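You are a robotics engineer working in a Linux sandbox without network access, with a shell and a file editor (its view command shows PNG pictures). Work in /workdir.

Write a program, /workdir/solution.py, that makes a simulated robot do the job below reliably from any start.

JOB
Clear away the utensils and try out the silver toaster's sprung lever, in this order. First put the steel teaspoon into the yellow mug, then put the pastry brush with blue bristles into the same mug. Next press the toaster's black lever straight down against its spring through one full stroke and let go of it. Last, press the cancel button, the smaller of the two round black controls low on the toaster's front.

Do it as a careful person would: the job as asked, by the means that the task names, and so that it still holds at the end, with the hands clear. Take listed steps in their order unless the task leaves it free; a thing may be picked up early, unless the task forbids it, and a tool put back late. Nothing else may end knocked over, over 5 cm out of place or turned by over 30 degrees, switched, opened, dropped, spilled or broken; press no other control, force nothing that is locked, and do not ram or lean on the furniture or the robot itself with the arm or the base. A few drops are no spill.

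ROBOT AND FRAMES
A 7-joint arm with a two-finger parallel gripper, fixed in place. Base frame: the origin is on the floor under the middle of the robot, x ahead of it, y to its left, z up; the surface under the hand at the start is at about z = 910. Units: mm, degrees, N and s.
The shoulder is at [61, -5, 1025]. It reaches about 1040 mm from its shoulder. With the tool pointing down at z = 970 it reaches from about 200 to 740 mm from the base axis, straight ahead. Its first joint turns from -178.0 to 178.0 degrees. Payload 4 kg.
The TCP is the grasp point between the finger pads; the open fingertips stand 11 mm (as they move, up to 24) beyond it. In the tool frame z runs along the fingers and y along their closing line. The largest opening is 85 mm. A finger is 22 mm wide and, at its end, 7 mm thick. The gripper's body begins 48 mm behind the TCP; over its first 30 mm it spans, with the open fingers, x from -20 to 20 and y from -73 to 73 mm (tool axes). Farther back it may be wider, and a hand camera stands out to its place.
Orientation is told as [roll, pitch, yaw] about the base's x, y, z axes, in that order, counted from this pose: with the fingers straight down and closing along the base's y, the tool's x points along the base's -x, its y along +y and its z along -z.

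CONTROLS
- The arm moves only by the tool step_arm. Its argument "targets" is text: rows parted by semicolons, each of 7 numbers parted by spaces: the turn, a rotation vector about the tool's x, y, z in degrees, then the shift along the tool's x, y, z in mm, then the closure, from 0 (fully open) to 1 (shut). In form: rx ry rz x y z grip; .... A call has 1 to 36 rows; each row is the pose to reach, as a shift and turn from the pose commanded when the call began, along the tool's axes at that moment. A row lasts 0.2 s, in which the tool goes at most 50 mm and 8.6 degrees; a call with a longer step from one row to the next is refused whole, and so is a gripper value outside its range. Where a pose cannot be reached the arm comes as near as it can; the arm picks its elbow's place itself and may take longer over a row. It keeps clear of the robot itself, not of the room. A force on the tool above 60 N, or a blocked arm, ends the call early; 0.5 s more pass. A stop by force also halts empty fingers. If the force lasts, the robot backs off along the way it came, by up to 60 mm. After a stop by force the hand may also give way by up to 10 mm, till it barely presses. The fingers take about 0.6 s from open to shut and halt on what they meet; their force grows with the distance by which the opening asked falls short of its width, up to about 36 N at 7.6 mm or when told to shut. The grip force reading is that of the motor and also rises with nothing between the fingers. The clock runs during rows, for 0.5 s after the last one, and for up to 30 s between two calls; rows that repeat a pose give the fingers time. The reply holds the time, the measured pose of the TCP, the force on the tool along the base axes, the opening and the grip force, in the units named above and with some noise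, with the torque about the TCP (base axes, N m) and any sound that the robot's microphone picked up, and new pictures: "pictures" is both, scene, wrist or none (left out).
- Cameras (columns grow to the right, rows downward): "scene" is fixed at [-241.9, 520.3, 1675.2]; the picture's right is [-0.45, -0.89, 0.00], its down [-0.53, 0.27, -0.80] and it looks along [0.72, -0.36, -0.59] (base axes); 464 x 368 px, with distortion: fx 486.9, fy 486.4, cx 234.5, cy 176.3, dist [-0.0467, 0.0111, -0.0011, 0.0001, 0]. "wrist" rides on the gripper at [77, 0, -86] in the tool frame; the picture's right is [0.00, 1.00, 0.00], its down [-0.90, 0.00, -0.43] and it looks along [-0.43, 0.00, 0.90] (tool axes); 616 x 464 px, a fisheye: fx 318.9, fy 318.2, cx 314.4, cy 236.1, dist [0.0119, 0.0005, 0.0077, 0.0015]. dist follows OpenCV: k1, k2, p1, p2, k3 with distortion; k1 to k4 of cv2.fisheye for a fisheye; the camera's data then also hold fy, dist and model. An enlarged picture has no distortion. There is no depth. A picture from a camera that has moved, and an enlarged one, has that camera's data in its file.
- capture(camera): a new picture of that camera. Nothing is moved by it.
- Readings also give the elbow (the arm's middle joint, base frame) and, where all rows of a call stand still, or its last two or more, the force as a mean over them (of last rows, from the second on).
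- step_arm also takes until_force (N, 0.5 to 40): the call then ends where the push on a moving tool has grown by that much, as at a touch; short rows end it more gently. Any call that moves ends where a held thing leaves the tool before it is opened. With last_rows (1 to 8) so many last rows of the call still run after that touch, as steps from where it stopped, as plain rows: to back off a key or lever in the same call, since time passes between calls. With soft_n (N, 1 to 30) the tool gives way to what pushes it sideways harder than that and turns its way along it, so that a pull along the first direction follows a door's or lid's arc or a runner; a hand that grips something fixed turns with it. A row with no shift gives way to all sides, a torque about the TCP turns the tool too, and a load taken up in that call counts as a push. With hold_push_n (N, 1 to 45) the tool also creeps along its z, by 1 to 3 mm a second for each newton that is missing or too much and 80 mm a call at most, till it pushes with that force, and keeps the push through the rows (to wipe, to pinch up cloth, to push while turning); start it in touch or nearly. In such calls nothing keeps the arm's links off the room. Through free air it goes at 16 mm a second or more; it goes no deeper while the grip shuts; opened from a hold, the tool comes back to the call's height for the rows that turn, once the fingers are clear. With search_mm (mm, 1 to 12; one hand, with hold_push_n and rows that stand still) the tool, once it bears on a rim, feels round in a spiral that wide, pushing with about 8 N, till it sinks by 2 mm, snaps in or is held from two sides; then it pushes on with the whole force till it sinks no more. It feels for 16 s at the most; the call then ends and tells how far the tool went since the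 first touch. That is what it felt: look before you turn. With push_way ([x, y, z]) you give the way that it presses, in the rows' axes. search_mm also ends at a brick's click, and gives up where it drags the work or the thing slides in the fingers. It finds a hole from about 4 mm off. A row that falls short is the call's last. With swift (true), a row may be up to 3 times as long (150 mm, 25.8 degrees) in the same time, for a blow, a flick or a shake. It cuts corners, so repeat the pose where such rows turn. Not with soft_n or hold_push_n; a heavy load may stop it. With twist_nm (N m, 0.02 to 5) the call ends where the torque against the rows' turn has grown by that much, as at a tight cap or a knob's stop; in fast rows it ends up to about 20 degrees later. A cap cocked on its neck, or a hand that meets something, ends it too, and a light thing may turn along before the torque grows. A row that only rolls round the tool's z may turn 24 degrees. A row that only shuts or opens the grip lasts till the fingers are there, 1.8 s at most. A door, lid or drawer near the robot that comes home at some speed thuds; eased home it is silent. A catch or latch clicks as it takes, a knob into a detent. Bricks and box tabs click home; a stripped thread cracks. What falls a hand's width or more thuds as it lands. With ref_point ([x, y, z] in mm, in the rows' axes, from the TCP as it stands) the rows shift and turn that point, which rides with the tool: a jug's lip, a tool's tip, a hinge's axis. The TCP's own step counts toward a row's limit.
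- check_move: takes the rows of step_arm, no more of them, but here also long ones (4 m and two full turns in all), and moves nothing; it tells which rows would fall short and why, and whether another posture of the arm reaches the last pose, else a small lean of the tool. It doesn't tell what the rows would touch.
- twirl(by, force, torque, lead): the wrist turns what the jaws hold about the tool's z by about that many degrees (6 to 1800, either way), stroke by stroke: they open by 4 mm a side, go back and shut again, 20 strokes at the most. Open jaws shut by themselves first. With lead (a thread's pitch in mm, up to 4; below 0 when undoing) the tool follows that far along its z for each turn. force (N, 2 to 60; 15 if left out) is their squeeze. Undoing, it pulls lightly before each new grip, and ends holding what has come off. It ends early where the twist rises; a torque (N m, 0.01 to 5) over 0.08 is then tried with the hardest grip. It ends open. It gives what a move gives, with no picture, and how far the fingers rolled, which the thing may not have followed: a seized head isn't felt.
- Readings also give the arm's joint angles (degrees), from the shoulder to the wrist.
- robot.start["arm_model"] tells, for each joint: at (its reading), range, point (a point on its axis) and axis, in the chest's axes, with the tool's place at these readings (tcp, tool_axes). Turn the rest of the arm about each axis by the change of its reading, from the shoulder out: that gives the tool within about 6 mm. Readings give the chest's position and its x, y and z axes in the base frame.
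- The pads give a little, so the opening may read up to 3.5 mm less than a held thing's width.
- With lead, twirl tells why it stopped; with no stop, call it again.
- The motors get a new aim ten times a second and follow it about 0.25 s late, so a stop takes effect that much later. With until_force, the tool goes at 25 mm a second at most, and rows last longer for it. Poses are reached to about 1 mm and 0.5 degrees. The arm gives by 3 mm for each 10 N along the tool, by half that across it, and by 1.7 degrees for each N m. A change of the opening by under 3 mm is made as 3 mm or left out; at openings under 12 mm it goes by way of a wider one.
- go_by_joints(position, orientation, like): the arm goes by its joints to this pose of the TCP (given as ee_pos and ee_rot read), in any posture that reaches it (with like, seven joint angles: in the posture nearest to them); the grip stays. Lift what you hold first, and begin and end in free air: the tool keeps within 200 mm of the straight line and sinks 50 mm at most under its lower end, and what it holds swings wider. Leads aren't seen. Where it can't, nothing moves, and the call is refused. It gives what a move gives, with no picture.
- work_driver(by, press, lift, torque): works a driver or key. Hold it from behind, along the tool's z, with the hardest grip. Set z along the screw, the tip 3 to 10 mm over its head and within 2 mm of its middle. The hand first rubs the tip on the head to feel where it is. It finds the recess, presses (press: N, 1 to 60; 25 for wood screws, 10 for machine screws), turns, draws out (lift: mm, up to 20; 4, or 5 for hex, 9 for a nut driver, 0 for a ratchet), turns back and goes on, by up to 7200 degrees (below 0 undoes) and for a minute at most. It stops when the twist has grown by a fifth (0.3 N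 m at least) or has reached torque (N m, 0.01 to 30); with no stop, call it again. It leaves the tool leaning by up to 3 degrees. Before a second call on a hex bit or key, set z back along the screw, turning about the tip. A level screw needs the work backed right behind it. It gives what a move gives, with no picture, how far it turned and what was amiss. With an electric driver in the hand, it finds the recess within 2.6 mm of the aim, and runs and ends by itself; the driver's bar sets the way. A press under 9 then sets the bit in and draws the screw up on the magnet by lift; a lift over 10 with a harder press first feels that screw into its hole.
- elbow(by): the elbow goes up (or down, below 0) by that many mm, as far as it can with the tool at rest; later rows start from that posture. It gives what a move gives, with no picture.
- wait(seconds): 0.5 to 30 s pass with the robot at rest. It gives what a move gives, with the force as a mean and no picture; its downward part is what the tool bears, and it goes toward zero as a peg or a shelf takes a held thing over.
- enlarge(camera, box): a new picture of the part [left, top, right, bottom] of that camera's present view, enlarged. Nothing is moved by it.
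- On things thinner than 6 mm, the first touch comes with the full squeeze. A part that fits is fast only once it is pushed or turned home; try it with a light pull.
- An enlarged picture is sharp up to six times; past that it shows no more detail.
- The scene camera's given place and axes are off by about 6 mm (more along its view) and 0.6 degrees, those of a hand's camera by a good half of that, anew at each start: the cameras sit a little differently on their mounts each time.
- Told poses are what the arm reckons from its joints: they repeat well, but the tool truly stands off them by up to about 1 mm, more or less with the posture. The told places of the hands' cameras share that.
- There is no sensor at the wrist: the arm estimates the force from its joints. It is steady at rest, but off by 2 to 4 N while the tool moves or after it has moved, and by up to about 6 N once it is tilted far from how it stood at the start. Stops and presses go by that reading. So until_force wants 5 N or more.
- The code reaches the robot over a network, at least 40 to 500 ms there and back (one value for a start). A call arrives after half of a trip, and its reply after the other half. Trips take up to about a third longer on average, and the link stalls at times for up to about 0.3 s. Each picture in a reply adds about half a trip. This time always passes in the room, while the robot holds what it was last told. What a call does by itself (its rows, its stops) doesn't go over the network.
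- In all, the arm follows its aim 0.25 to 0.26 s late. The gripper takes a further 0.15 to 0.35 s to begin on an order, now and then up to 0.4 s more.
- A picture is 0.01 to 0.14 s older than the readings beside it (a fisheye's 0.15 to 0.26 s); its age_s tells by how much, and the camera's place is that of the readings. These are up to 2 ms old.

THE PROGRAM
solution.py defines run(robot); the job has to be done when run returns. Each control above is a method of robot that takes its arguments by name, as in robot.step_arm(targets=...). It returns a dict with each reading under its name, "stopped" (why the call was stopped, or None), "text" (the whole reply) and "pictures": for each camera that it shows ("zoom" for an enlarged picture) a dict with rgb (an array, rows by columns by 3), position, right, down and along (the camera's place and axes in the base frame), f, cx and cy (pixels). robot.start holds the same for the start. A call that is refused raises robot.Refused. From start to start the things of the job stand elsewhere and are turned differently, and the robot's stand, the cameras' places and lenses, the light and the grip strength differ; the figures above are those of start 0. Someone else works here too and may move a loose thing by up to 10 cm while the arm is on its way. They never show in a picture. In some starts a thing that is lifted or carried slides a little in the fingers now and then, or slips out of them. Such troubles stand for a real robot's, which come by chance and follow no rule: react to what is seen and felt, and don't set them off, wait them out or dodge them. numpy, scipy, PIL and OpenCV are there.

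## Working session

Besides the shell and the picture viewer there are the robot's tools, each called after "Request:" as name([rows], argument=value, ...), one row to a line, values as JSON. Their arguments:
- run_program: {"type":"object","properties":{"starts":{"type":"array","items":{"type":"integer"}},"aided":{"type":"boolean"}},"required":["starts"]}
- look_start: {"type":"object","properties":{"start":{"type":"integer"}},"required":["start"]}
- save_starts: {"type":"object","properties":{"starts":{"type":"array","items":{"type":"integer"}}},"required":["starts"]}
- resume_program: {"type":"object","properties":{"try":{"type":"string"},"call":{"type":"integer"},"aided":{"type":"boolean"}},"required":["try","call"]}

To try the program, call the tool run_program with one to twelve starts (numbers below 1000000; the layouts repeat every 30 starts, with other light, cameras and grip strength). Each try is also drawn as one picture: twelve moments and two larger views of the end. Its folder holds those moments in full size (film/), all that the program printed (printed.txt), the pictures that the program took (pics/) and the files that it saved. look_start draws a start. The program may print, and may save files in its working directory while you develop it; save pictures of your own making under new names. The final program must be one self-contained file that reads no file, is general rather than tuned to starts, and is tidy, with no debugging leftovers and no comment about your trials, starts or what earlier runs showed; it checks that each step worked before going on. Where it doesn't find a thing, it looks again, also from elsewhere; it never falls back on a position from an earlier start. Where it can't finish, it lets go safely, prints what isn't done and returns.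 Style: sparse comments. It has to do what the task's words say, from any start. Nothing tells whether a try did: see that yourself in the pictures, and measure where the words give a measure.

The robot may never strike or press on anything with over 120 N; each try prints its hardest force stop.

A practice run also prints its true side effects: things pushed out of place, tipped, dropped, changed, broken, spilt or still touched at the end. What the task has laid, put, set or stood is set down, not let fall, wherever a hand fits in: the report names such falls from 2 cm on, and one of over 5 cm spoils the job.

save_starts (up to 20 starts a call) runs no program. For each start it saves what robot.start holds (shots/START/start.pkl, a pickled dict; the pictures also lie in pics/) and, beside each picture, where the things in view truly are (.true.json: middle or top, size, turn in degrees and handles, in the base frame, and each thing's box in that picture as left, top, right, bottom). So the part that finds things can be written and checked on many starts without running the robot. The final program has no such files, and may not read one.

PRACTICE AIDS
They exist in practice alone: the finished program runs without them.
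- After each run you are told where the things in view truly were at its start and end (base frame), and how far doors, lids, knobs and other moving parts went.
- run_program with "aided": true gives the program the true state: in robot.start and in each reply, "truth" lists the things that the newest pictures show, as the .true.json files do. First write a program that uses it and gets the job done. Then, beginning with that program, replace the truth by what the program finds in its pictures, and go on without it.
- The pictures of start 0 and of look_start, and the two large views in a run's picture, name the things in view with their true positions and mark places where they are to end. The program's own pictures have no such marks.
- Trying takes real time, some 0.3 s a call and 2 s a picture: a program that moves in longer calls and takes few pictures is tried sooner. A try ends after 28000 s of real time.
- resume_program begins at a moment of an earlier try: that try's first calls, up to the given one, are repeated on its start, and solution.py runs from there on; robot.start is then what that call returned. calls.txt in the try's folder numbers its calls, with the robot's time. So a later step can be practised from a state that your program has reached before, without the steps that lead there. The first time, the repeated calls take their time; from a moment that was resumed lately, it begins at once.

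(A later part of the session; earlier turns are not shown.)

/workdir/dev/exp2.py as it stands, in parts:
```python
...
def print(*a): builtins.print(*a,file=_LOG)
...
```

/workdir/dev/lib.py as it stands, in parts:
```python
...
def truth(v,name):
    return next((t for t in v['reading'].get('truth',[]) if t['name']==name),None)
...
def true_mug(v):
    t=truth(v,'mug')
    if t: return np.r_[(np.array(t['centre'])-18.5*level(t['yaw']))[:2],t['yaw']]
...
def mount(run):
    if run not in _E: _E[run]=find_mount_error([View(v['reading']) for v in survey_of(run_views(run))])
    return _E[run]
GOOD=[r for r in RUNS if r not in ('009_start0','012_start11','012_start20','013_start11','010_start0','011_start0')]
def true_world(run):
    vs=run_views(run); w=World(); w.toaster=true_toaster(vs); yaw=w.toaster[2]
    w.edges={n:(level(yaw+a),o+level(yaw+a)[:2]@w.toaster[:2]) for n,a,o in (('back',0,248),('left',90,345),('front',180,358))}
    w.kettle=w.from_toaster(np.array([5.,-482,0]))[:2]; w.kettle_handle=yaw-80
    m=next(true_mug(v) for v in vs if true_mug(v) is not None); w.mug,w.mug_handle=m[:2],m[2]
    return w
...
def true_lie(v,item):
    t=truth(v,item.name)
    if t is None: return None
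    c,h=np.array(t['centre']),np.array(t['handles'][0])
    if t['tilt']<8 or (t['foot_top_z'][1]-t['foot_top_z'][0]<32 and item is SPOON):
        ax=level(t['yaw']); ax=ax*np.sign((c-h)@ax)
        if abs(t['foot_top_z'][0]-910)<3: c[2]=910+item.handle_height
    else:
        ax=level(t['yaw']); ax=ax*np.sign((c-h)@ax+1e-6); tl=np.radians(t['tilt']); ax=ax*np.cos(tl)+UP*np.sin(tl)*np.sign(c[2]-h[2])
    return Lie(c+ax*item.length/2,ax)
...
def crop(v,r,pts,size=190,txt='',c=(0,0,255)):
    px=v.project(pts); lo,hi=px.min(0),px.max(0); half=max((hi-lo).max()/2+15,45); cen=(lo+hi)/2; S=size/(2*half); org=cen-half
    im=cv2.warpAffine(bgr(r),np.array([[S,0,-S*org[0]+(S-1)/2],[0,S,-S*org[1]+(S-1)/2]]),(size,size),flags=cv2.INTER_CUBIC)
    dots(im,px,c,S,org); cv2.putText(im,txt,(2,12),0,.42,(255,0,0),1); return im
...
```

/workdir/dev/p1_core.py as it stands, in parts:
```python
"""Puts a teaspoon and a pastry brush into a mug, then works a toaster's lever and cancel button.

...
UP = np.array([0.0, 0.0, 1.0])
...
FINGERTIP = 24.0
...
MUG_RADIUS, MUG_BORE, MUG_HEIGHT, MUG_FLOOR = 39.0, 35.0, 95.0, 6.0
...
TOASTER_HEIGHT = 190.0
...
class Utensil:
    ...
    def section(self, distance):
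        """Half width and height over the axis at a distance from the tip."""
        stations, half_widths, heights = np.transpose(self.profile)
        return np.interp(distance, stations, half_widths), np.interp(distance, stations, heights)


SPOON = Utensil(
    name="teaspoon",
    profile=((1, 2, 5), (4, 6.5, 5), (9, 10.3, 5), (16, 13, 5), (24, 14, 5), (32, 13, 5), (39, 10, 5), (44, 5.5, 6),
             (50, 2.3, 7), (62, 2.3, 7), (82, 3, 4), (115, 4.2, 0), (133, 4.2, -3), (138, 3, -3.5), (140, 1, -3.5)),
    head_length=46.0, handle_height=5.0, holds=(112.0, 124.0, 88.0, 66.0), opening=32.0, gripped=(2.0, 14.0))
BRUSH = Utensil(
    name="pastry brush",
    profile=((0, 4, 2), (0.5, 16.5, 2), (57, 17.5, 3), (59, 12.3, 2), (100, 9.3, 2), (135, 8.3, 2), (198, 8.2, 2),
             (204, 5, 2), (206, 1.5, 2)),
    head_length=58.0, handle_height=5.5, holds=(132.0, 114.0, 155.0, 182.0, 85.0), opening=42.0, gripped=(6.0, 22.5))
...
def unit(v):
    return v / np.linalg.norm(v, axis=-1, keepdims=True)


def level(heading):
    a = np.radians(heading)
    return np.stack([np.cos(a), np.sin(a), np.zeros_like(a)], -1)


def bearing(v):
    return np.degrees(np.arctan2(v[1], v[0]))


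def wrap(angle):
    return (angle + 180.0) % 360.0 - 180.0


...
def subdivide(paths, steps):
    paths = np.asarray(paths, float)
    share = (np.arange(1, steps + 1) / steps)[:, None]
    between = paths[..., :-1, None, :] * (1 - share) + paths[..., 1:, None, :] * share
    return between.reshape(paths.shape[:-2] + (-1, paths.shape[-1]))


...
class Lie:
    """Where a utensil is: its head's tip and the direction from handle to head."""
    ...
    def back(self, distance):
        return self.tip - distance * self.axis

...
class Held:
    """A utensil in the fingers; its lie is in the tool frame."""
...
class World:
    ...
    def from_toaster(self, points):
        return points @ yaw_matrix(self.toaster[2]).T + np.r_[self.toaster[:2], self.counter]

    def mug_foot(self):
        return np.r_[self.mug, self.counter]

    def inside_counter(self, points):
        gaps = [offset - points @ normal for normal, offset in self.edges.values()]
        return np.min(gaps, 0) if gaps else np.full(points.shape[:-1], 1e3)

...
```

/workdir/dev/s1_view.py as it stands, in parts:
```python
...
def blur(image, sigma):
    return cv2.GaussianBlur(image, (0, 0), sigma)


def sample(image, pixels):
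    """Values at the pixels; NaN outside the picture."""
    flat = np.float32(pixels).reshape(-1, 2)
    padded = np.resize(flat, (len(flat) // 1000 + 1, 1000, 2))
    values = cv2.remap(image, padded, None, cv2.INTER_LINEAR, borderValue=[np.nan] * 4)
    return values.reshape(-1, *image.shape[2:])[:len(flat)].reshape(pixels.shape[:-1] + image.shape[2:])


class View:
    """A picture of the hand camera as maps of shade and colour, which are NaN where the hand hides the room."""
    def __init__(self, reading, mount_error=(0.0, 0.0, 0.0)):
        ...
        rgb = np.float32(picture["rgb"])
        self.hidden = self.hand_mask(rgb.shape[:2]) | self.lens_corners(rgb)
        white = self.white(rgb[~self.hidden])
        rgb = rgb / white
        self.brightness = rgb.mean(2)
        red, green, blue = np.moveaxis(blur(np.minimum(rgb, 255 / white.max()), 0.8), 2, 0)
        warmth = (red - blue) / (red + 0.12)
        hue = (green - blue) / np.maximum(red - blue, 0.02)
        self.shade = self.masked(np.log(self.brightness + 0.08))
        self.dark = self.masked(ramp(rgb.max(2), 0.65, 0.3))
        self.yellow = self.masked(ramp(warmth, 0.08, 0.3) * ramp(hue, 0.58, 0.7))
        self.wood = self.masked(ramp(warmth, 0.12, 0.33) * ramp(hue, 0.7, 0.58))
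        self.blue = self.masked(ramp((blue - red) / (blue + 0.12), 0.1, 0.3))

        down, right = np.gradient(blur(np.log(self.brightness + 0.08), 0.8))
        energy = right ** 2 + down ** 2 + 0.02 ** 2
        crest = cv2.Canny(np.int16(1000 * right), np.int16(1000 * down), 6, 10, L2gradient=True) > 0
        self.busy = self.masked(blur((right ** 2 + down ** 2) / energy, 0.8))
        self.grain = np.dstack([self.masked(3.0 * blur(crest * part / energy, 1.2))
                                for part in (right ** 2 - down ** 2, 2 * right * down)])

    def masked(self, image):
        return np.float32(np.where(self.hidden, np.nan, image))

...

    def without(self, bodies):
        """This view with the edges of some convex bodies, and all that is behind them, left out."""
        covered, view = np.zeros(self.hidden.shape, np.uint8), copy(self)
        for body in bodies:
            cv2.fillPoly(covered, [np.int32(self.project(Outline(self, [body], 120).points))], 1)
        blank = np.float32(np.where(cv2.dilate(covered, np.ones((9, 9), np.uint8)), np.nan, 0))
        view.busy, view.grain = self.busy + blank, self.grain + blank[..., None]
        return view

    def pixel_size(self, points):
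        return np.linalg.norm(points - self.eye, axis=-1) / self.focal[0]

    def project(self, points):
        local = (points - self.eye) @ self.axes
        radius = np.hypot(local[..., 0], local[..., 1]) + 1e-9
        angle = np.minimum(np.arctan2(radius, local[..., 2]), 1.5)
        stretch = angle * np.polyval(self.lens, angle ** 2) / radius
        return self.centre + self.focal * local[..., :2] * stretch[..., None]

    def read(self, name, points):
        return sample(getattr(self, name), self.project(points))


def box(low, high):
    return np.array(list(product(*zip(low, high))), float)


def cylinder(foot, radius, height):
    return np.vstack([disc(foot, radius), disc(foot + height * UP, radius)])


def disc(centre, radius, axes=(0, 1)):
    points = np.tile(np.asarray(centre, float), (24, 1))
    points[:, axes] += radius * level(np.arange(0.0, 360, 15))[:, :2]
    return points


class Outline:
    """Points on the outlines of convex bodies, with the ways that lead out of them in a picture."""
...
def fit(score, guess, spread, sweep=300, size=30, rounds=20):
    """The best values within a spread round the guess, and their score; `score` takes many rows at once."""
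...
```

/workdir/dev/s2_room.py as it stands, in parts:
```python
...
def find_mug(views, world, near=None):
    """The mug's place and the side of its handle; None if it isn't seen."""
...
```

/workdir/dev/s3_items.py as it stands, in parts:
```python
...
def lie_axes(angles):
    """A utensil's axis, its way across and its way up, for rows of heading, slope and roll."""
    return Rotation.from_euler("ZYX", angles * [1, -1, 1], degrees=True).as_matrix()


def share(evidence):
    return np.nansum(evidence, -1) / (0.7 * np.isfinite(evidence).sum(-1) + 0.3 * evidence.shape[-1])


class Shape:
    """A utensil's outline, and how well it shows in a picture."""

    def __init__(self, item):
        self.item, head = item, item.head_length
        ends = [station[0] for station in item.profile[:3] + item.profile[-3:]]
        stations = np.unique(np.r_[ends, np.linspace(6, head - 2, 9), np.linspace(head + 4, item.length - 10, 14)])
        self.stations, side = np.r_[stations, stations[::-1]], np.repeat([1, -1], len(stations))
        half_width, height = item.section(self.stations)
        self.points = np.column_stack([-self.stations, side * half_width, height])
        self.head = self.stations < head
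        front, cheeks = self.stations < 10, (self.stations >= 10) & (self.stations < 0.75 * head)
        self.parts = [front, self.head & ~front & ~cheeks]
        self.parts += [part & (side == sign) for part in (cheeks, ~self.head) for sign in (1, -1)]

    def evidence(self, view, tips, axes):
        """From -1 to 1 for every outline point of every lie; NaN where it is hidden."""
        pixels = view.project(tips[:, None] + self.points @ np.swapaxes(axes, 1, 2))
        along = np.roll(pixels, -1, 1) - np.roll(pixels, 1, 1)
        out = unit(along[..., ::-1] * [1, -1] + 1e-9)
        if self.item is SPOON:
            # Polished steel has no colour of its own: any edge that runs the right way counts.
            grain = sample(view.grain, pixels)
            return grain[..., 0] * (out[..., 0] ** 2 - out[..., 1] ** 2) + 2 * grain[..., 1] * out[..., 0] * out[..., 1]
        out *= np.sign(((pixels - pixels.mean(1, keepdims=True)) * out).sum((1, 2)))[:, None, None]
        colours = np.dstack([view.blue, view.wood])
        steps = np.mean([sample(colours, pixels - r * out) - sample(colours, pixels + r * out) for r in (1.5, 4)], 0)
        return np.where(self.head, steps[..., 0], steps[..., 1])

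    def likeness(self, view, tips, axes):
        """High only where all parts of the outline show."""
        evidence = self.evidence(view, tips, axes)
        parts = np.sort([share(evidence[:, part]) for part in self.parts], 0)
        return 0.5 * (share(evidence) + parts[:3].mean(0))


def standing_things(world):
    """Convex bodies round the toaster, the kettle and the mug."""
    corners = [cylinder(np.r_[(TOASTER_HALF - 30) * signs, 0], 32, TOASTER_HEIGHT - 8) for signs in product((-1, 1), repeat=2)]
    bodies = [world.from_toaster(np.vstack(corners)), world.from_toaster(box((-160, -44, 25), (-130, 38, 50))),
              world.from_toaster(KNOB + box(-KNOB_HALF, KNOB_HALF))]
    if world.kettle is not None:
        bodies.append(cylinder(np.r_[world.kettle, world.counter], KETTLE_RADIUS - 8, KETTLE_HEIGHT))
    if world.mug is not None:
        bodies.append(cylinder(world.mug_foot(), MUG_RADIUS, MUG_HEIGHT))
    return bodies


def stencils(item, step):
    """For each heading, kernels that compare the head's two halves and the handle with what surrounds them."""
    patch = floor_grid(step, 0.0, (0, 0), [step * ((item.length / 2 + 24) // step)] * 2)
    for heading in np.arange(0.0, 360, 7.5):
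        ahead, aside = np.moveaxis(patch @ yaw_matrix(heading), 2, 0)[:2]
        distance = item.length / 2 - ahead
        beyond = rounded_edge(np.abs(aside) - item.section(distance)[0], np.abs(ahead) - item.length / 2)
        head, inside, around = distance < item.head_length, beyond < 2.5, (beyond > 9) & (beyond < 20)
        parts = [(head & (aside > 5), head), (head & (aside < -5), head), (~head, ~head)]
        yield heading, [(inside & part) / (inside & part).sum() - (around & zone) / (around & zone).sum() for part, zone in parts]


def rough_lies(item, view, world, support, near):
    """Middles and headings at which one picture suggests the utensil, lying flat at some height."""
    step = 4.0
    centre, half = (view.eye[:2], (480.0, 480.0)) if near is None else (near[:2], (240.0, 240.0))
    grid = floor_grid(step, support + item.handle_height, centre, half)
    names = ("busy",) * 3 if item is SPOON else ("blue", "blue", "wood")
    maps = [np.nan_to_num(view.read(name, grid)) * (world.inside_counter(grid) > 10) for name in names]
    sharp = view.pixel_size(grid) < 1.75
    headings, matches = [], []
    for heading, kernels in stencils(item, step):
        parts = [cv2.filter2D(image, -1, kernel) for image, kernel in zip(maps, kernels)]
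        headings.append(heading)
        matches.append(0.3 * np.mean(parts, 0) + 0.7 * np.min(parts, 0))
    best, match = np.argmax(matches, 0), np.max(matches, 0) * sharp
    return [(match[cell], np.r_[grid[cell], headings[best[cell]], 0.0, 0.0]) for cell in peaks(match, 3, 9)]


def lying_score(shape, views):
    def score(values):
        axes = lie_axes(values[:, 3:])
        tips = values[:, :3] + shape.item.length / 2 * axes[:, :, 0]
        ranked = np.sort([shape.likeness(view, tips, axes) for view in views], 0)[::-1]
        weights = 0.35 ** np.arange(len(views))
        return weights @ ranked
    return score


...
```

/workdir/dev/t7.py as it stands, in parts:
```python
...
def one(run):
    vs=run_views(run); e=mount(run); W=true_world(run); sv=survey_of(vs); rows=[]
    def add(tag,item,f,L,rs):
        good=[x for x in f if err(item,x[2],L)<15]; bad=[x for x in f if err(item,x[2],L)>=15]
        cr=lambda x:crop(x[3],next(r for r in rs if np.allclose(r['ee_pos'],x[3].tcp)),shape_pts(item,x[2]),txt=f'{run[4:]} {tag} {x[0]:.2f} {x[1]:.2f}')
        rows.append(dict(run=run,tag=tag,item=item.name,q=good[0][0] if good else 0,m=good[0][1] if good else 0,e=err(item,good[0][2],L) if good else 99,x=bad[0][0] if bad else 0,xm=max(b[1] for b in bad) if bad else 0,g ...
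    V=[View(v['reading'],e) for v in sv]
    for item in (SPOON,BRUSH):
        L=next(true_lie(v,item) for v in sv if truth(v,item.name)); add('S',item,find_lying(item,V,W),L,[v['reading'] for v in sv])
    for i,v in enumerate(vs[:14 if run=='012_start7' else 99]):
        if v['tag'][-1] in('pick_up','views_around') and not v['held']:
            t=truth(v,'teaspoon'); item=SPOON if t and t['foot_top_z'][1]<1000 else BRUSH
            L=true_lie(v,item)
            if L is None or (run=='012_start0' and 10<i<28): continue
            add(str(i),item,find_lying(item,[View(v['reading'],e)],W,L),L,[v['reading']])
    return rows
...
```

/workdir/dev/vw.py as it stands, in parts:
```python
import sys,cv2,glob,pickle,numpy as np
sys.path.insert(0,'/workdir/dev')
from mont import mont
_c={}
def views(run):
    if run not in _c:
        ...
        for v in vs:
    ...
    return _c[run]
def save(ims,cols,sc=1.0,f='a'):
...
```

View /workdir/view/a.png

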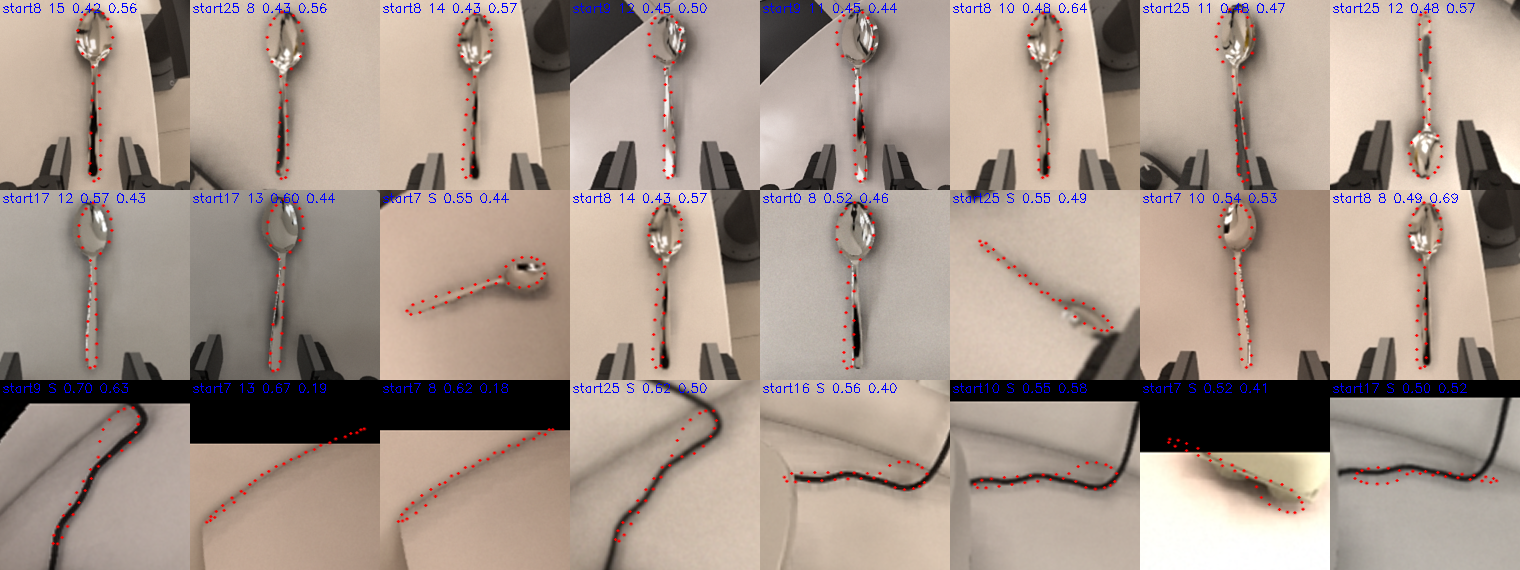

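```bash
cd /workdir/dev; cat > t9.py <<'EOF'
from lib import *
from multiprocessing import Pool
C=[]
for run in GOOD:
    vs=run_views(run); e=mount(run); W=true_world(run)
    for i,v in enumerate(vs[:14 if run=='012_start7' else 99]):
        t=truth(v,'teaspoon')
        if t and t['foot_top_z'][1]<935 and not v['held'] and (v['tag'][-1] in('pick_up','views_around') or i==3):
            V=View(v['reading'],e); L=true_lie(v,SPOON)
            if np.isfinite(V.read('shade',np.array([L.back(d) for d in (0,50,100)]))).all(): C.append((V.brightness,V,L))
            for n in ('dark','yellow','wood','blue','shade','busy','grain'): setattr(V,n,None)
print(len(C)); sh=Shape(SPOON)
def variant(a):
    hp,s0,s1,tau,reg,roll=a; R=[]
    for b,V,L in C:
        img=np.log(b+.08); img=blur(img,s0)-(blur(img,hp) if hp else 0)
        dn,rt=np.gradient(img); xx,yy,xy=(blur(p,s1) for p in (rt*rt,dn*dn,rt*dn)); en=xx+yy+tau**2
        V.grain=np.dstack([V.masked((xx-yy)/en),V.masked(2*xy/en)]); V.busy=V.masked((xx+yy)/en)
        def score(val):
            ax=lie_axes(val[:,3:]); tips=val[:,:3]+70*ax[:,:,0]; s=sh.likeness(V,tips,ax)
            if reg:
                P=sh.points; out=np.roll(P,-1,0)-np.roll(P,1,0); out=unit(np.cross(UP,out)); out*=np.sign(out[15,1])
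                rd=lambda Q:share(V.read('busy',tips[:,None]+Q@np.swapaxes(ax,1,2)))
                s=s+reg*(rd(P-1.5*out)-rd(P+3.5*out))
            return s
        g=np.r_[L.back(70)+[3,-3,0],bearing(L.axis)+2,0,0]
        val,q=fit(score,g,(10,10,.01,6,.01,roll+.01),1000); ax=lie_axes(val[None,3:])[0,:,0]; p=val[:3]-30*ax; d=p-L.back(100)
        R.append([abs(d@np.cross(UP,L.axis)),d@L.axis,abs(wrap(val[3]-bearing(L.axis))),q*10]); V.grain=V.busy=None
    R=np.array(R); return f"{a} lat {np.percentile(R[:,0],[50,90,100])} along {np.percentile(R[:,1],[0,50,100])} yaw {np.percentile(R[:,2],[50,90,100])} q {np.percentile(R[:,3],[0,10,50])}"
A=[(0,.9,.9,.025,0,0),(0,.9,.9,.025,.6,0),(2.5,.7,.9,.015,0,0),(2.5,.7,.9,.015,.6,0),(2.5,.7,.9,.025,.6,0),(1.8,.7,.9,.012,.6,0),(2.5,.7,.9,.015,1.2,0),(2.5,.7,.9,.015,.6,18),(0,.7,.7,.04,.6,0),(0,.7,.7,.04,1.2,0)]
print('\n'.join(Pool(2).map(variant,A)))
EOF
time python t9.py
```

```text
68
(0, 0.9, 0.9, 0.025, 0, 0) lat [0.7 2.4 6.5] along [-4.2 -0.1  3.8] yaw [1.3 2.6 8. ] q [4.4 4.6 5.7]
(0, 0.9, 0.9, 0.025, 0.6, 0) lat [0.8 2.1 6.8] along [-4.1 -0.1  5.6] yaw [1.3 3.  6.4] q [5.  6.  7.7]
(2.5, 0.7, 0.9, 0.015, 0, 0) lat [0.8 1.8 3.6] along [-3.7 -0.2  3.8] yaw [0.9 2.5 3.6] q [3.9 4.7 5.8]
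(2.5, 0.7, 0.9, 0.015, 0.6, 0) lat [0.7 1.5 3.3] along [-3.6 -0.2  4.2] yaw [0.9 2.4 5.5] q [5.3 6.8 8.6]
(2.5, 0.7, 0.9, 0.025, 0.6, 0) lat [0.8 1.8 3.4] along [-3.5 -0.2  7.2] yaw [0.8 2.1 5.4] q [4.7 6.  8.2]
(1.8, 0.7, 0.9, 0.012, 0.6, 0) lat [0.8 1.6 3.3] along [-4.2 -0.4  5.5] yaw [0.8 2.1 5.6] q [5.2 6.8 8.9]
(2.5, 0.7, 0.9, 0.015, 1.2, 0) lat [0.7 1.5 3.5] along [-4.3 -0.5  4.5] yaw [0.8 2.3 5.6] q [ 6.3  8.7 12. ]
(2.5, 0.7, 0.9, 0.015, 0.6, 18) lat [0.7 1.3 3.7] along [-3.7 -0.3  4. ] yaw [0.7 2.4 6.3] q [5.4 7.  9. ]
(0, 0.7, 0.7, 0.04, 0.6, 0) lat [0.8 1.8 6.8] along [-3.5  0.   7.5] yaw [0.6 2.1 5.7] q [4.5 5.6 7.2]
(0, 0.7, 0.7, 0.04, 1.2, 0) lat [0.8 2.  6.6] along [-3.4  0.2  6.1] yaw [0.5 2.3 5.8] q [5.8 7.3 9.5]
real	0m26.563s
user	0m36.034s
sys	0m0.404s
```

```bash
cd /workdir/dev; python - <<'EOF'
s=open('s1_view.py').read()
a=s.index("        down, right = np.gradient("); b=s.index("    def masked")
s=s[:a]+'''        shade = np.log(self.brightness + 0.08)
        down, right = np.gradient(blur(shade, 0.7) - blur(shade, 2.5))
        xx, yy, xy = (blur(part, 0.9) for part in (right * right, down * down, right * down))
        energy = xx + yy + 0.015 ** 2
        self.shade, self.busy = self.masked(shade), self.masked((xx + yy) / energy)
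        self.grain = np.dstack([self.masked((xx - yy) / energy), self.masked(2 * xy / energy)])

'''+s[b:]
s=s.replace("        self.shade = self.masked(np.log(self.brightness + 0.08))\n","")
s=s.replace("view.busy, view.grain = self.busy + blank, self.grain + blank[..., None]","view.dark, view.busy, view.grain = self.dark + blank, self.busy + blank, self.grain + blank[..., None]")
open('s1_view.py','w').write(s)

s=open('s3_items.py').read()
a=s.index("class Shape"); b=s.index("def standing_things")
s=s[:a]+'''class Shape:
    """A utensil's outline, and how well it shows in a picture; lies come as rows of tips and of axes."""

    def __init__(self, item):
        self.item, head = item, item.head_length
        ends = [station[0] for station in item.profile[:3] + item.profile[-3:]]
        stations = np.unique(np.r_[ends, np.linspace(6, head - 2, 9), np.linspace(head + 4, item.length - 10, 14)])
        stations, side = np.r_[stations, stations[::-1]], np.repeat([1, -1], len(stations))
        half_width, height = item.section(stations)
        self.points = np.column_stack([-stations, side * half_width, height])
        self.outward = unit(np.cross(np.roll(self.points, -1, 0) - np.roll(self.points, 1, 0), UP))
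        self.head = stations < head
        front, cheeks = stations < 10, (stations >= 10) & (stations < 0.75 * head)
        self.parts = [front, self.head & ~front & ~cheeks]
        self.parts += [part & (side == sign) for part in (cheeks, ~self.head) for sign in (1, -1)]

    def outline(self, tips, axes, margin=0.0):
        return tips[:, None] + (self.points + margin * self.outward) @ np.swapaxes(axes, 1, 2)

    def evidence(self, view, tips, axes):
        """For every outline point of every lie, up to about 1; NaN where it is hidden."""
        pixels = view.project(self.outline(tips, axes))
        out = unit((np.roll(pixels, -1, 1) - np.roll(pixels, 1, 1))[..., ::-1] * [1, -1] + 1e-9)
        if self.item is SPOON:
            # Polished steel has no colour of its own: it shows by edges that run along its outline.
            grain = sample(view.grain, pixels)
            edge = grain[..., 0] * (out[..., 0] ** 2 - out[..., 1] ** 2) + 2 * grain[..., 1] * out[..., 0] * out[..., 1]
            inside, outside = (view.read("busy", self.outline(tips, axes, margin)) for margin in (-1.5, 3.5))
            return 0.7 * edge + 0.4 * (inside - outside)
        out *= np.sign(((pixels - pixels.mean(1, keepdims=True)) * out).sum((1, 2)))[:, None, None]
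        colours = np.dstack([view.blue, view.wood])
        pixels += out
        steps = np.mean([sample(colours, pixels - r * out) - sample(colours, pixels + r * out) for r in (1.5, 4)], 0)
        return np.where(self.head, steps[..., 0], steps[..., 1])

    def likeness(self, view, tips, axes):
        """High only where all parts of the outline show."""
        evidence = self.evidence(view, tips, axes)
        parts = np.sort([share(evidence[:, part]) for part in self.parts], 0)
        return 0.5 * (share(evidence) + parts[:3].mean(0))


'''+s[b:]
s=s[:s.index("def lying_score")]+'''def fit_lying(shape, view, world, guess):
    """The lie near a guess that fits one picture best, and how well."""
    item = shape.item

    def frames(values):
        axes = lie_axes(np.column_stack([values[:, 2], np.zeros((len(values), 2))]))
        return np.column_stack([values[:, :2], np.full(len(values), guess[2])]) + item.length / 2 * axes[:, :, 0], axes

    values, quality = fit(lambda values: shape.likeness(view, *frames(values)), guess[[0, 1, 3]], (12, 12, 7), 1500)
    tips, axes = frames(values[None])
    if item is SPOON:
        # A cord can look much like it, but runs on beyond the outline.
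        ring = subdivide(shape.outline(tips, axes, 14.0)[0, np.r_[:len(shape.points), 0]], 3)
        quality -= 0.3 * np.nan_to_num(view.read("dark", ring) * (world.inside_counter(ring) > 10)).max()
    return quality, Lie(tips[0], axes[0, :, 0])


def find_lying(item, views, world, near=None, decoys=()):
    """Where the utensil lies, or None; places that have misled before count less."""
    shape, guesses, fits = Shape(item), [], []
    if item is SPOON:
        views = [view.without(standing_things(world)) for view in views]
    supports = [world.counter] + [world.counter + TOASTER_HEIGHT] * (item is BRUSH)
    for view, support in product(views, supports):
        guesses += [(match, guess, view) for match, guess in rough_lies(item, view, world, support, near)]
    for match, guess, view in sorted(guesses, key=lambda guess: -guess[0])[:3 + len(views)]:
        quality, lie = fit_lying(shape, view, world, guess)
        quality -= 0.15 * sum(np.linalg.norm(guess[:3] - decoy) < 30 for decoy in decoys)
        fits.append((quality, match, np.r_[lie.back(item.length / 2), bearing(lie.axis), 0, 0], view))
    return sorted(fits, key=lambda f: -f[0])


def find_held(held, view):
    """How the utensil sits in the fingers now: it may have slid, swung or rolled."""
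    item, lie, shape = held.item, held.lie, Shape(held.item)
    hold = (lie.tip - (FINGERTIP - 5) * UP) @ lie.axis
    heading, slope = bearing(lie.axis), np.degrees(np.arcsin(lie.axis[2]))
    across = lie_axes(np.array([[heading, slope, 0.0]]))[0]

    def frames(values):
        axes = lie_axes(values[:, 3:] + [heading, slope, 0.0])
        return lie.back(hold) + values[:, 1:3] @ across[:, 1:].T + (hold + values[:, :1]) * axes[:, :, 0], axes

    def score(values):
        tips, axes = frames(values)
        change = ((values[:, :5] / [25, 3, 4, 8, 22]) ** 2).sum(1)
        return shape.likeness(view, view.tcp + tips @ view.tool.T, view.tool @ axes) - 0.05 * change

    on_edge = view.opening < item.section(hold)[0]
    fits = []
    for roll in (90, -90) if on_edge else (180,):
        values = fit(score, (0, 0, 0, 0, 0, roll), (25, 1, 1, 4 + 6 * on_edge, 28, 1 + 15 * on_edge), 3000)[0]
        fits.append(fit(score, values, (6, 2, 5, 3, 6, 15), 500, rounds=30))
    values, quality = max(fits, key=lambda found: found[1])
    tips, axes = frames(values[None])
    return Lie(tips[0], axes[0, :, 0]), quality, values, shape.outline(view.tcp + tips @ view.tool.T, view.tool @ axes)[0]


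def find_standing(item, views, world):
    """How the utensil stands in the mug, measured from the mug's foot; None if it isn't seen there."""
    shape, foot = Shape(item), world.mug_foot()

    def frames(values):
        tips = values[:, 1:2] * level(values[:, 0] + values[:, 2]) + MUG_FLOOR * UP
        down = unit(tips - values[:, 3:4] * level(values[:, 0]) - MUG_HEIGHT * UP)
        return foot + tips, lie_axes(np.column_stack([bearing(down.T), np.degrees(np.arcsin(down[:, 2])), values[:, 4]]))

    def score(values):
        tips, axes = frames(values)
        points = shape.outline(tips, axes) - foot
        within, evidence = points[..., 2] < MUG_HEIGHT, []
        for view in views:
            rays = view.eye - foot - points
            mouth = points + rays * ((MUG_HEIGHT - points[..., 2]) / rays[..., 2])[..., None]
            shows = ~within | ((rays[..., 2] > 0) & (np.linalg.norm(mouth[..., :2], axis=-1) < MUG_BORE))
            evidence.append(np.where(shows, shape.evidence(view, tips, axes), np.nan))
        parts = [np.where(part & ~shape.head, evidence, np.nan) for part in (within, ~within)]
        below, above = (np.nansum(part, (0, 2)) / (np.isfinite(part).sum((0, 2)) + 4) for part in parts)
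        return 0.25 * (below + above) + 0.5 * np.minimum(below, above)

    values, quality = fit(score, (0, 16, 180, 25, 0), (190, 16, 110, 10, 90), 8000, 50, 30)
    tips, axes = frames(values[None])
    return Lie(tips[0] - foot, axes[0, :, 0]), quality, values, shape.outline(tips, axes)[0]
'''
s=s.replace("np.r_[grid[cell], headings[best[cell]], 0.0, 0.0]","np.r_[grid[cell], headings[best[cell]]]")
open('s3_items.py','w').write(s)
s=open('t7.py').read()
s=s.replace("W,L),L,[v['reading']])","W,L.back(70)),L,[v['reading']])")
open('t7.py','w').write(s)
EOF
python -c "
from lib import *
s=Shape(SPOON); print(s.outward[[0,8,20,-9]])"; time python t7.py
```

```text
[[ 0.9  0.3 -0. ]
 [-0.2  1.   0. ]
 [ 0.   1.  -0. ]
 [-0.2 -1.   0. ]]
teaspoon survey 9 {'q': [30, 37, 48, 51, 56], 'm': [53, 59, 69, 75, 84], 'x': [27, 29, 35, 37, 38], 'xm': [58, 58, 64, 66, 69]} [5.5 6.6 9.7]
teaspoon close 60 {'q': [0, 47, 58, 70, 76], 'm': [0, 45, 57, 70, 79], 'x': [-17, -7, 15, 24, 32], 'xm': [17, 19, 22, 33, 58]} [ 2.3  4.1 99. ]
pastry brush survey 9 {'q': [67, 69, 71, 79, 80], 'm': [83, 84, 89, 91, 93], 'x': [27, 28, 29, 33, 36], 'xm': [38, 39, 40, 47, 47]} [4.7 5.7 6.2]
pastry brush close 23 {'q': [67, 69, 72, 78, 79], 'm': [51, 70, 84, 88, 89], 'x': [21, 26, 35, 37, 39], 'xm': [15, 21, 40, 44, 45]} [1.8 2.9 3.7]
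[('012_start16', '13')]
real	1m22.524s
user	2m29.189s
sys	0m0.661s
```

View /workdir/view/a.png

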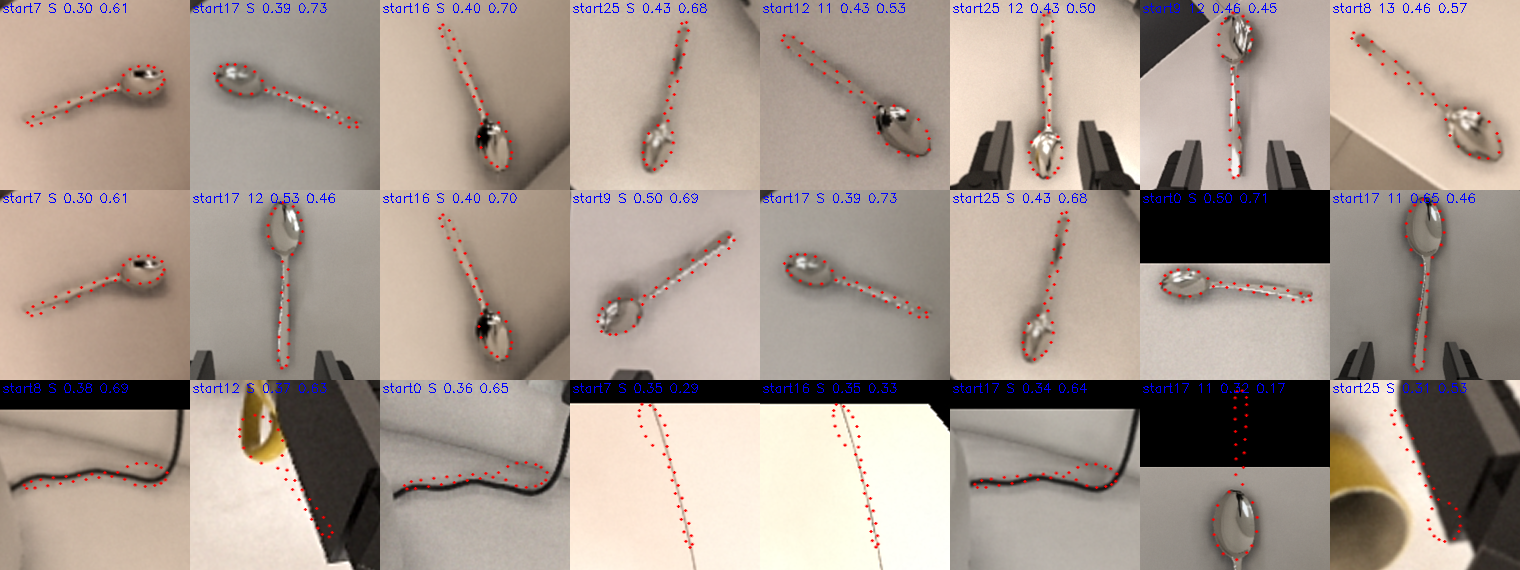

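```bash
cd /workdir/dev; python - <<'EOF'
s=open('s1_view.py').read()
a=s.index("    def without"); b=s.index("    def pixel_size")
s=s[:a]+'''    def without(self, covered):
        """This view with the edges in and next to some of its pixels left out."""
        view, blank = copy(self), np.float32(np.where(ndimage.maximum_filter(covered, 9), np.nan, 0))
        view.busy, view.grain = self.busy + blank, self.grain + blank[..., None]
        return view

'''+s[b:]
open('s1_view.py','w').write(s)
s=open('s3_items.py').read()
a=s.index("def standing_things"); b=s.index("def stencils")
s=s[:a]+'''def clutter(view, world):
    """The pixels of the toaster, the kettle and the mug, and of black things too long to be part of a spoon."""
    corners = [cylinder(np.r_[(TOASTER_HALF - 30) * signs, 0], 32, TOASTER_HEIGHT - 8) for signs in product((-1, 1), repeat=2)]
    parts = (np.vstack(corners), box((-145, -44, 25), (-130, 38, 50)), KNOB + box(-KNOB_HALF, KNOB_HALF))
    bodies = [world.from_toaster(part) for part in parts] + [cylinder(world.mug_foot(), MUG_RADIUS, MUG_HEIGHT)]
    if world.kettle is not None:
        bodies.append(cylinder(np.r_[world.kettle, world.counter], KETTLE_RADIUS - 8, KETTLE_HEIGHT))
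    _, labels, boxes, _ = cv2.connectedComponentsWithStats(np.uint8(view.brightness < 0.47))
    long = np.hypot(boxes[:, 2], boxes[:, 3]) * (view.eye[2] - world.counter) / view.focal[0] > 105
    covered = np.uint8(long[labels] & (labels > 0) | ndimage.binary_opening(view.yellow > 0.9, iterations=3))
    for body in bodies:
        cv2.fillPoly(covered, [np.int32(view.project(Outline(view, [body], 120).points))], 1)
    return covered


'''+s[b:]
a=s.index("    if item is SPOON:\n        # A cord"); b=s.index("    return quality, Lie(tips[0]")
s=s[:a]+s[b:]
s=s.replace("view.without(standing_things(world))","view.without(clutter(view, world))")
s=s.replace('''            inside, outside = (view.read("busy", self.outline(tips, axes, margin)) for margin in (-1.5, 3.5))
''','''            margins = (-1.5, 1.5 + 4 * view.pixel_size(tips[0]))
            inside, outside = (view.read("busy", self.outline(tips, axes, margin)) for margin in margins)
''')
s=s.replace("        quality -= 0.15 * sum(","        quality = 0.65 * quality + 0.35 * match - 0.15 * sum(")
s=s.replace("def fit_lying(shape, view, world, guess)","def fit_lying(shape, view, guess)").replace("fit_lying(shape, view, world, guess)","fit_lying(shape, view, guess)")
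open('s3_items.py','w').write(s)
EOF
time python t7.py
```

```text
teaspoon survey 9 {'q': [52, 56, 58, 68, 75], 'm': [53, 59, 69, 75, 84], 'x': [30, 36, 40, 42, 42], 'xm': [29, 34, 39, 44, 45]} [4.2 6.2 8.6]
teaspoon close 60 {'q': [0, 49, 61, 72, 75], 'm': [0, 43, 58, 71, 80], 'x': [13, 16, 21, 27, 34], 'xm': [17, 18, 20, 23, 34]} [ 2.3  4.3 99. ]
pastry brush survey 9 {'q': [75, 75, 78, 81, 83], 'm': [83, 84, 89, 91, 93], 'x': [29, 30, 32, 35, 35], 'xm': [38, 39, 40, 47, 47]} [4.7 5.7 6.2]
pastry brush close 23 {'q': [62, 72, 76, 81, 82], 'm': [51, 70, 84, 88, 89], 'x': [25, 27, 30, 33, 34], 'xm': [15, 21, 40, 44, 45]} [1.8 2.9 3.7]
[('012_start0', '28'), ('012_start16', '13')]
real	1m25.061s
user	2m32.525s
sys	0m0.764s
```

```bash
cd /workdir/dev; cat > t10.py <<'EOF'
from lib import *
from multiprocessing import Pool
def one(run):
    vs=run_views(run); e=mount(run); W=true_world(run); rows=[]
    for i,v in enumerate(vs):
        if not v['held']: continue
        item=SPOON if v['held'][0]==SPOON.name else BRUSH; t=truth(v,item.name); r=v['reading']
        if t is None or r['grip_width']<1.5: continue
        V=View(r,e); h=Held(item,Lie(*v['held'][1:]),None)
        if (V.tcp+V.tool@h.lie.tip)[2]<1000 and np.linalg.norm((V.tcp+V.tool@h.lie.tip)[:2]-W.mug)<45: continue
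        t0=time.time(); lie,q,val,pts=find_held(h,V); dt=time.time()-t0
        c=(np.array(t['centre'])-V.tcp)@V.tool; hd=(np.array(t['handles'][0])-V.tcp)@V.tool
        ec=lambda l:np.linalg.norm(l.back(item.length/2)-c)
        rows.append(dict(run=run,i=i,item=item.name,q=q,e0=ec(h.lie),e=ec(lie),val=val,dt=dt,d=lie.back(item.length/2)-c,da=np.degrees(np.arctan2(lie.axis[2],lie.axis[0])-np.arctan2((c-hd)[2],(c-hd)[0])),im=crop(V,r,pts[::2],txt=f'{run[9:]}:{i} q{q:.2f} e{ec(h.lie):.0f}>{ec(lie):.0f} p{val[4]:.0f} r{val[5]:.0f}')))
    return rows
rows=sum(Pool(2).map(one,GOOD),[]); ims=[]
for name in (SPOON.name,BRUSH.name):
    R=[r for r in rows if r['item']==name]
    print(name,len(R),{k:np.percentile([r[k] for r in R],[0,10,50,90,100]).round(2).tolist() for k in 'q e0 e da dt'.split()},np.median([r['d'] for r in R],0))
    ims+=[r['im'] for r in sorted(R,key=lambda r:-r['e'])[:8]]+[r['im'] for r in sorted(R,key=lambda r:r['q'])[:4]]+[r['im'] for r in sorted(R,key=lambda r:-r['e0'])[:4]]
save(ims,8,1,'b')
EOF
python t10.py
```

```text
teaspoon 28 {'q': [0.16, 0.29, 0.5, 0.66, 0.76], 'e0': [1.42, 1.69, 2.37, 5.47, 80.32], 'e': [0.4, 1.07, 4.38, 17.07, 88.21], 'da': [-4.15, -2.54, 3.44, 22.3, 39.16], 'dt': [0.09, 0.09, 0.1, 0.19, 0.2]} [-1.2 -0.2  2.6]
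pastry brush 38 {'q': [0.43, 0.48, 0.56, 0.59, 0.62], 'e0': [0.44, 1.53, 4.68, 8.02, 9.47], 'e': [0.52, 0.74, 1.71, 3.04, 3.81], 'da': [1.24, 1.52, 3.44, 5.41, 7.33], 'dt': [0.08, 0.08, 0.09, 0.09, 0.09]} [0.9 0.2 0.4]
```

View /workdir/view/b.png

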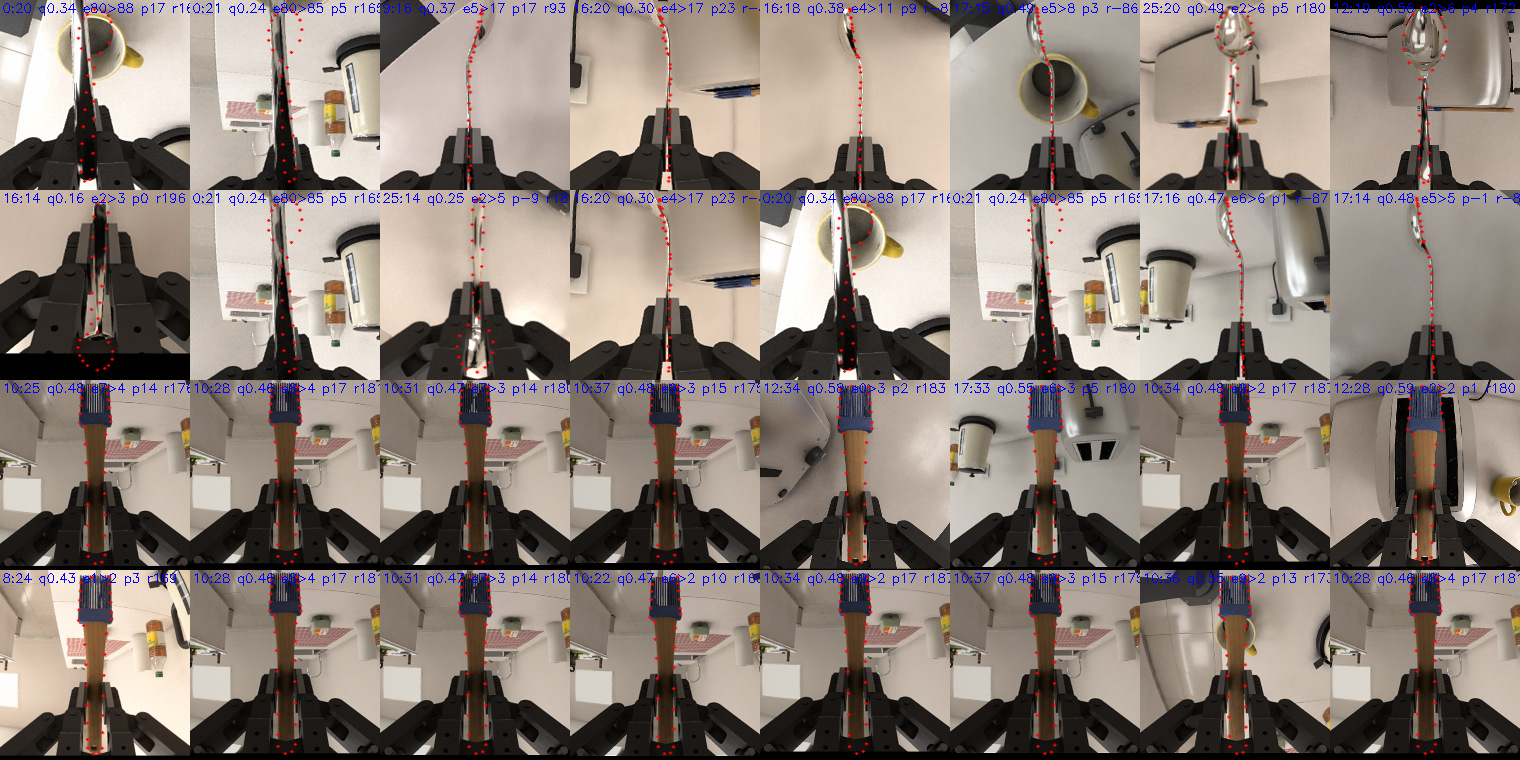

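```bash
cd /workdir/dev; python - <<'EOF'
s=open('s3_items.py').read()
s=s.replace("def __init__(self, item):\n        self.item, head","def __init__(self, item, on_edge=False):\n        self.item, head")
s=s.replace('''        self.points = np.column_stack([-stations, side * half_width, height])
        self.outward = unit(np.cross(np.roll(self.points, -1, 0) - np.roll(self.points, 1, 0), UP))
''','''        self.points, facing = np.column_stack([-stations, side * half_width, height]), UP
        if on_edge:
            underside = height - 0.62 * np.where(stations < head, half_width, 3.5)
            self.points, facing = np.column_stack([-stations, 0 * side, np.where(side > 0, height, underside)]), (0, -1, 0)
        self.outward = unit(np.cross(np.roll(self.points, -1, 0) - np.roll(self.points, 1, 0), facing))
''')
s=s.replace("        pixels += out\n","")
s=s.replace("item, lie, shape = held.item, held.lie, Shape(held.item)\n    hold = (lie.tip - (FINGERTIP - 5) * UP) @ lie.axis\n","item, lie = held.item, held.lie\n    hold = (lie.tip - (FINGERTIP - 5) * UP) @ lie.axis\n    on_edge = item is SPOON and view.opening < 3.8\n    shape = Shape(item, on_edge)\n")
s=s.replace("    on_edge = view.opening < item.section(hold)[0]\n","")
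s=s.replace("[25, 3, 4, 8, 22]","[20, 3, 4, 8, 14]")
open('s3_items.py','w').write(s)
EOF
python t10.py; cat > t11.py <<'EOF'
from lib import *
from multiprocessing import Pool
def one(run):
    vs=run_views(run); e=mount(run); W=true_world(run); rows=[]
    for i,v in enumerate(vs):
        pair=None
        if v['tag']==['stands_in_mug','look_at']: pair=[i-1,i]
        if i==6 and true_mug(v) is not None: pair=[5,6]
        if not pair: continue
        V=[View(vs[k]['reading'],e) for k in pair]; W.mug=find_mug(V[1:],W,true_mug(v)[:2])[0]
        for item in (SPOON,BRUSH):
            t=truth(v,item.name); inm=bool(t and np.linalg.norm(t['centre'][:2]-W.mug)<45 and t['tilt']>40)
            tb=truth(v,BRUSH.name)
            if item is SPOON and tb and np.linalg.norm(tb['centre'][:2]-W.mug)<45: continue
            t0=time.time(); lie,q,val,pts=find_standing(item,V,W); dt=time.time()-t0
            er=np.linalg.norm(lie.back(item.length/2)+W.mug_foot()-t['centre']) if inm else 0
            rows.append(dict(item=item.name,inm=inm,q=q,e=er,dt=dt,im=crop(V[1],v['reading'],pts[::2],txt=f'{run[9:]}:{i} {inm} q{q:.2f} e{er:.0f}')))
    return rows
rows=sum(Pool(2).map(one,GOOD),[]); ims=[]
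for name in (SPOON.name,BRUSH.name):
  for inm in (1,0):
    R=[r for r in rows if r['item']==name and r['inm']==inm]
    print(name,inm,[round(100*r['q']) for r in R],[round(r['e']) for r in R] if inm else '',R[0]['dt'])
    if name==SPOON.name: ims+=[r['im'] for r in sorted(R,key=lambda r:r['q']*(1 if inm else -1))[:8]]
save(ims,8,1,'a')
EOF
python t11.py
```

```text
teaspoon 28 {'q': [0.16, 0.27, 0.59, 0.66, 0.76], 'e0': [1.42, 1.69, 2.37, 5.47, 80.32], 'e': [0.26, 1.01, 2.97, 8.34, 89.31], 'da': [-4.45, -2.48, 2.01, 10.41, 38.34], 'dt': [0.09, 0.1, 0.1, 0.2, 0.2]} [-1.1 -0.1  0.8]
pastry brush 38 {'q': [0.45, 0.49, 0.58, 0.62, 0.65], 'e0': [0.44, 1.53, 4.68, 8.02, 9.47], 'e': [0.28, 0.74, 1.68, 2.8, 3.86], 'da': [0.01, 0.3, 2.47, 4.55, 5.77], 'dt': [0.08, 0.09, 0.09, 0.09, 0.1]} [ 0.3  0.  -0.8]
teaspoon 1 [46, 56, 50, 41, 45, 46, 52, 58] [10, 3, 2, 8, 9, 7, 1, 2] 0.3446810245513916
teaspoon 0 [26, 44, 27, 29, 48, 21, 37, 42, 35, 49, 48]  0.3267979621887207
pastry brush 1 [62, 39, 76, 67, 67, 74, 50] [4, 8, 8, 2, 6, 9, 8] 0.2656691074371338
pastry brush 0 [1, 1, 3, 2, 2, 2, 2, 4, 2, 3, 1, 1, 0, 1, 3, 2, 4, 5, 5]  0.2800116539001465
```

View /workdir/view/a.png

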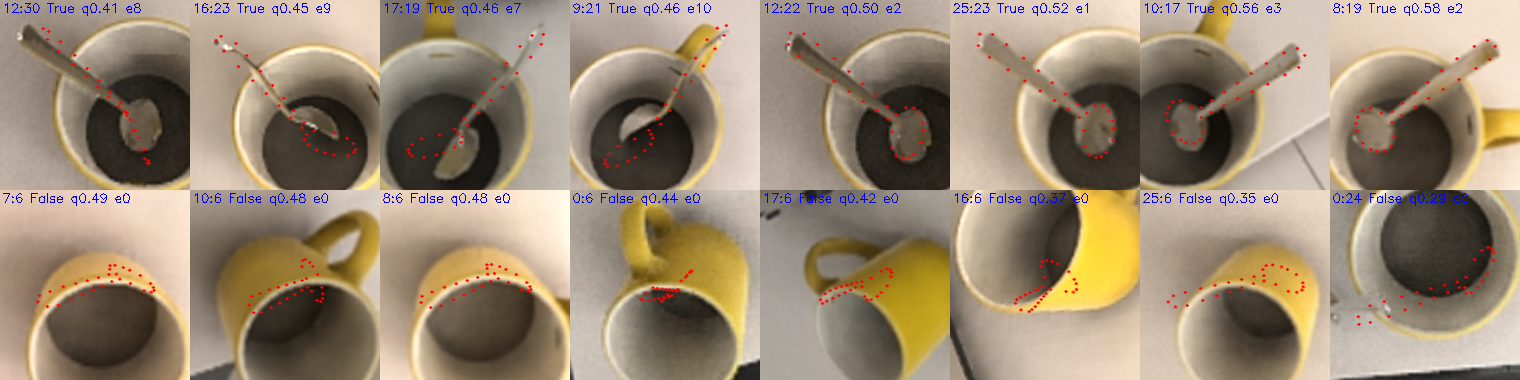

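```bash
cd /workdir/dev; python - <<'EOF'
s=open('s3_items.py').read()
s=s.replace('''    shape, foot = Shape(item), world.mug_foot()

''','''    shape, foot = Shape(item), world.mug_foot()
    views = [view.without(mug_lines(view, foot)) for view in views]

''')
s=s.replace('''def find_standing(''','''def mug_lines(view, foot):
    """The pixels at which an empty mug has edges."""
    lines = np.uint8(ndimage.binary_opening(view.yellow > 0.9, iterations=3))
    for radius, height in ((MUG_RADIUS - 1, MUG_HEIGHT), (MUG_BORE, MUG_HEIGHT), (MUG_BORE - 3, MUG_FLOOR)):
        cv2.polylines(lines, [np.int32(view.project(disc(foot + height * UP, radius)).round())], True, 1)
    return lines


def find_standing(''')
open('s3_items.py','w').write(s)
EOF
python t11.py
```

```text
teaspoon 1 [51, 55, 53, 44, 51, 51, 55, 61] [12, 1, 1, 1, 9, 5, 2, 2] 0.3341360092163086
teaspoon 0 [16, 13, 14, 34, 15, 10, 10, 10, 13, 9, 35]  0.3219921588897705
pastry brush 1 [62, 39, 76, 67, 67, 74, 50] [4, 8, 8, 2, 6, 9, 8] 0.275038480758667
pastry brush 0 [1, 1, 3, 2, 2, 2, 2, 4, 2, 3, 1, 1, 0, 1, 3, 2, 4, 5, 5]  0.2695152759552002
```

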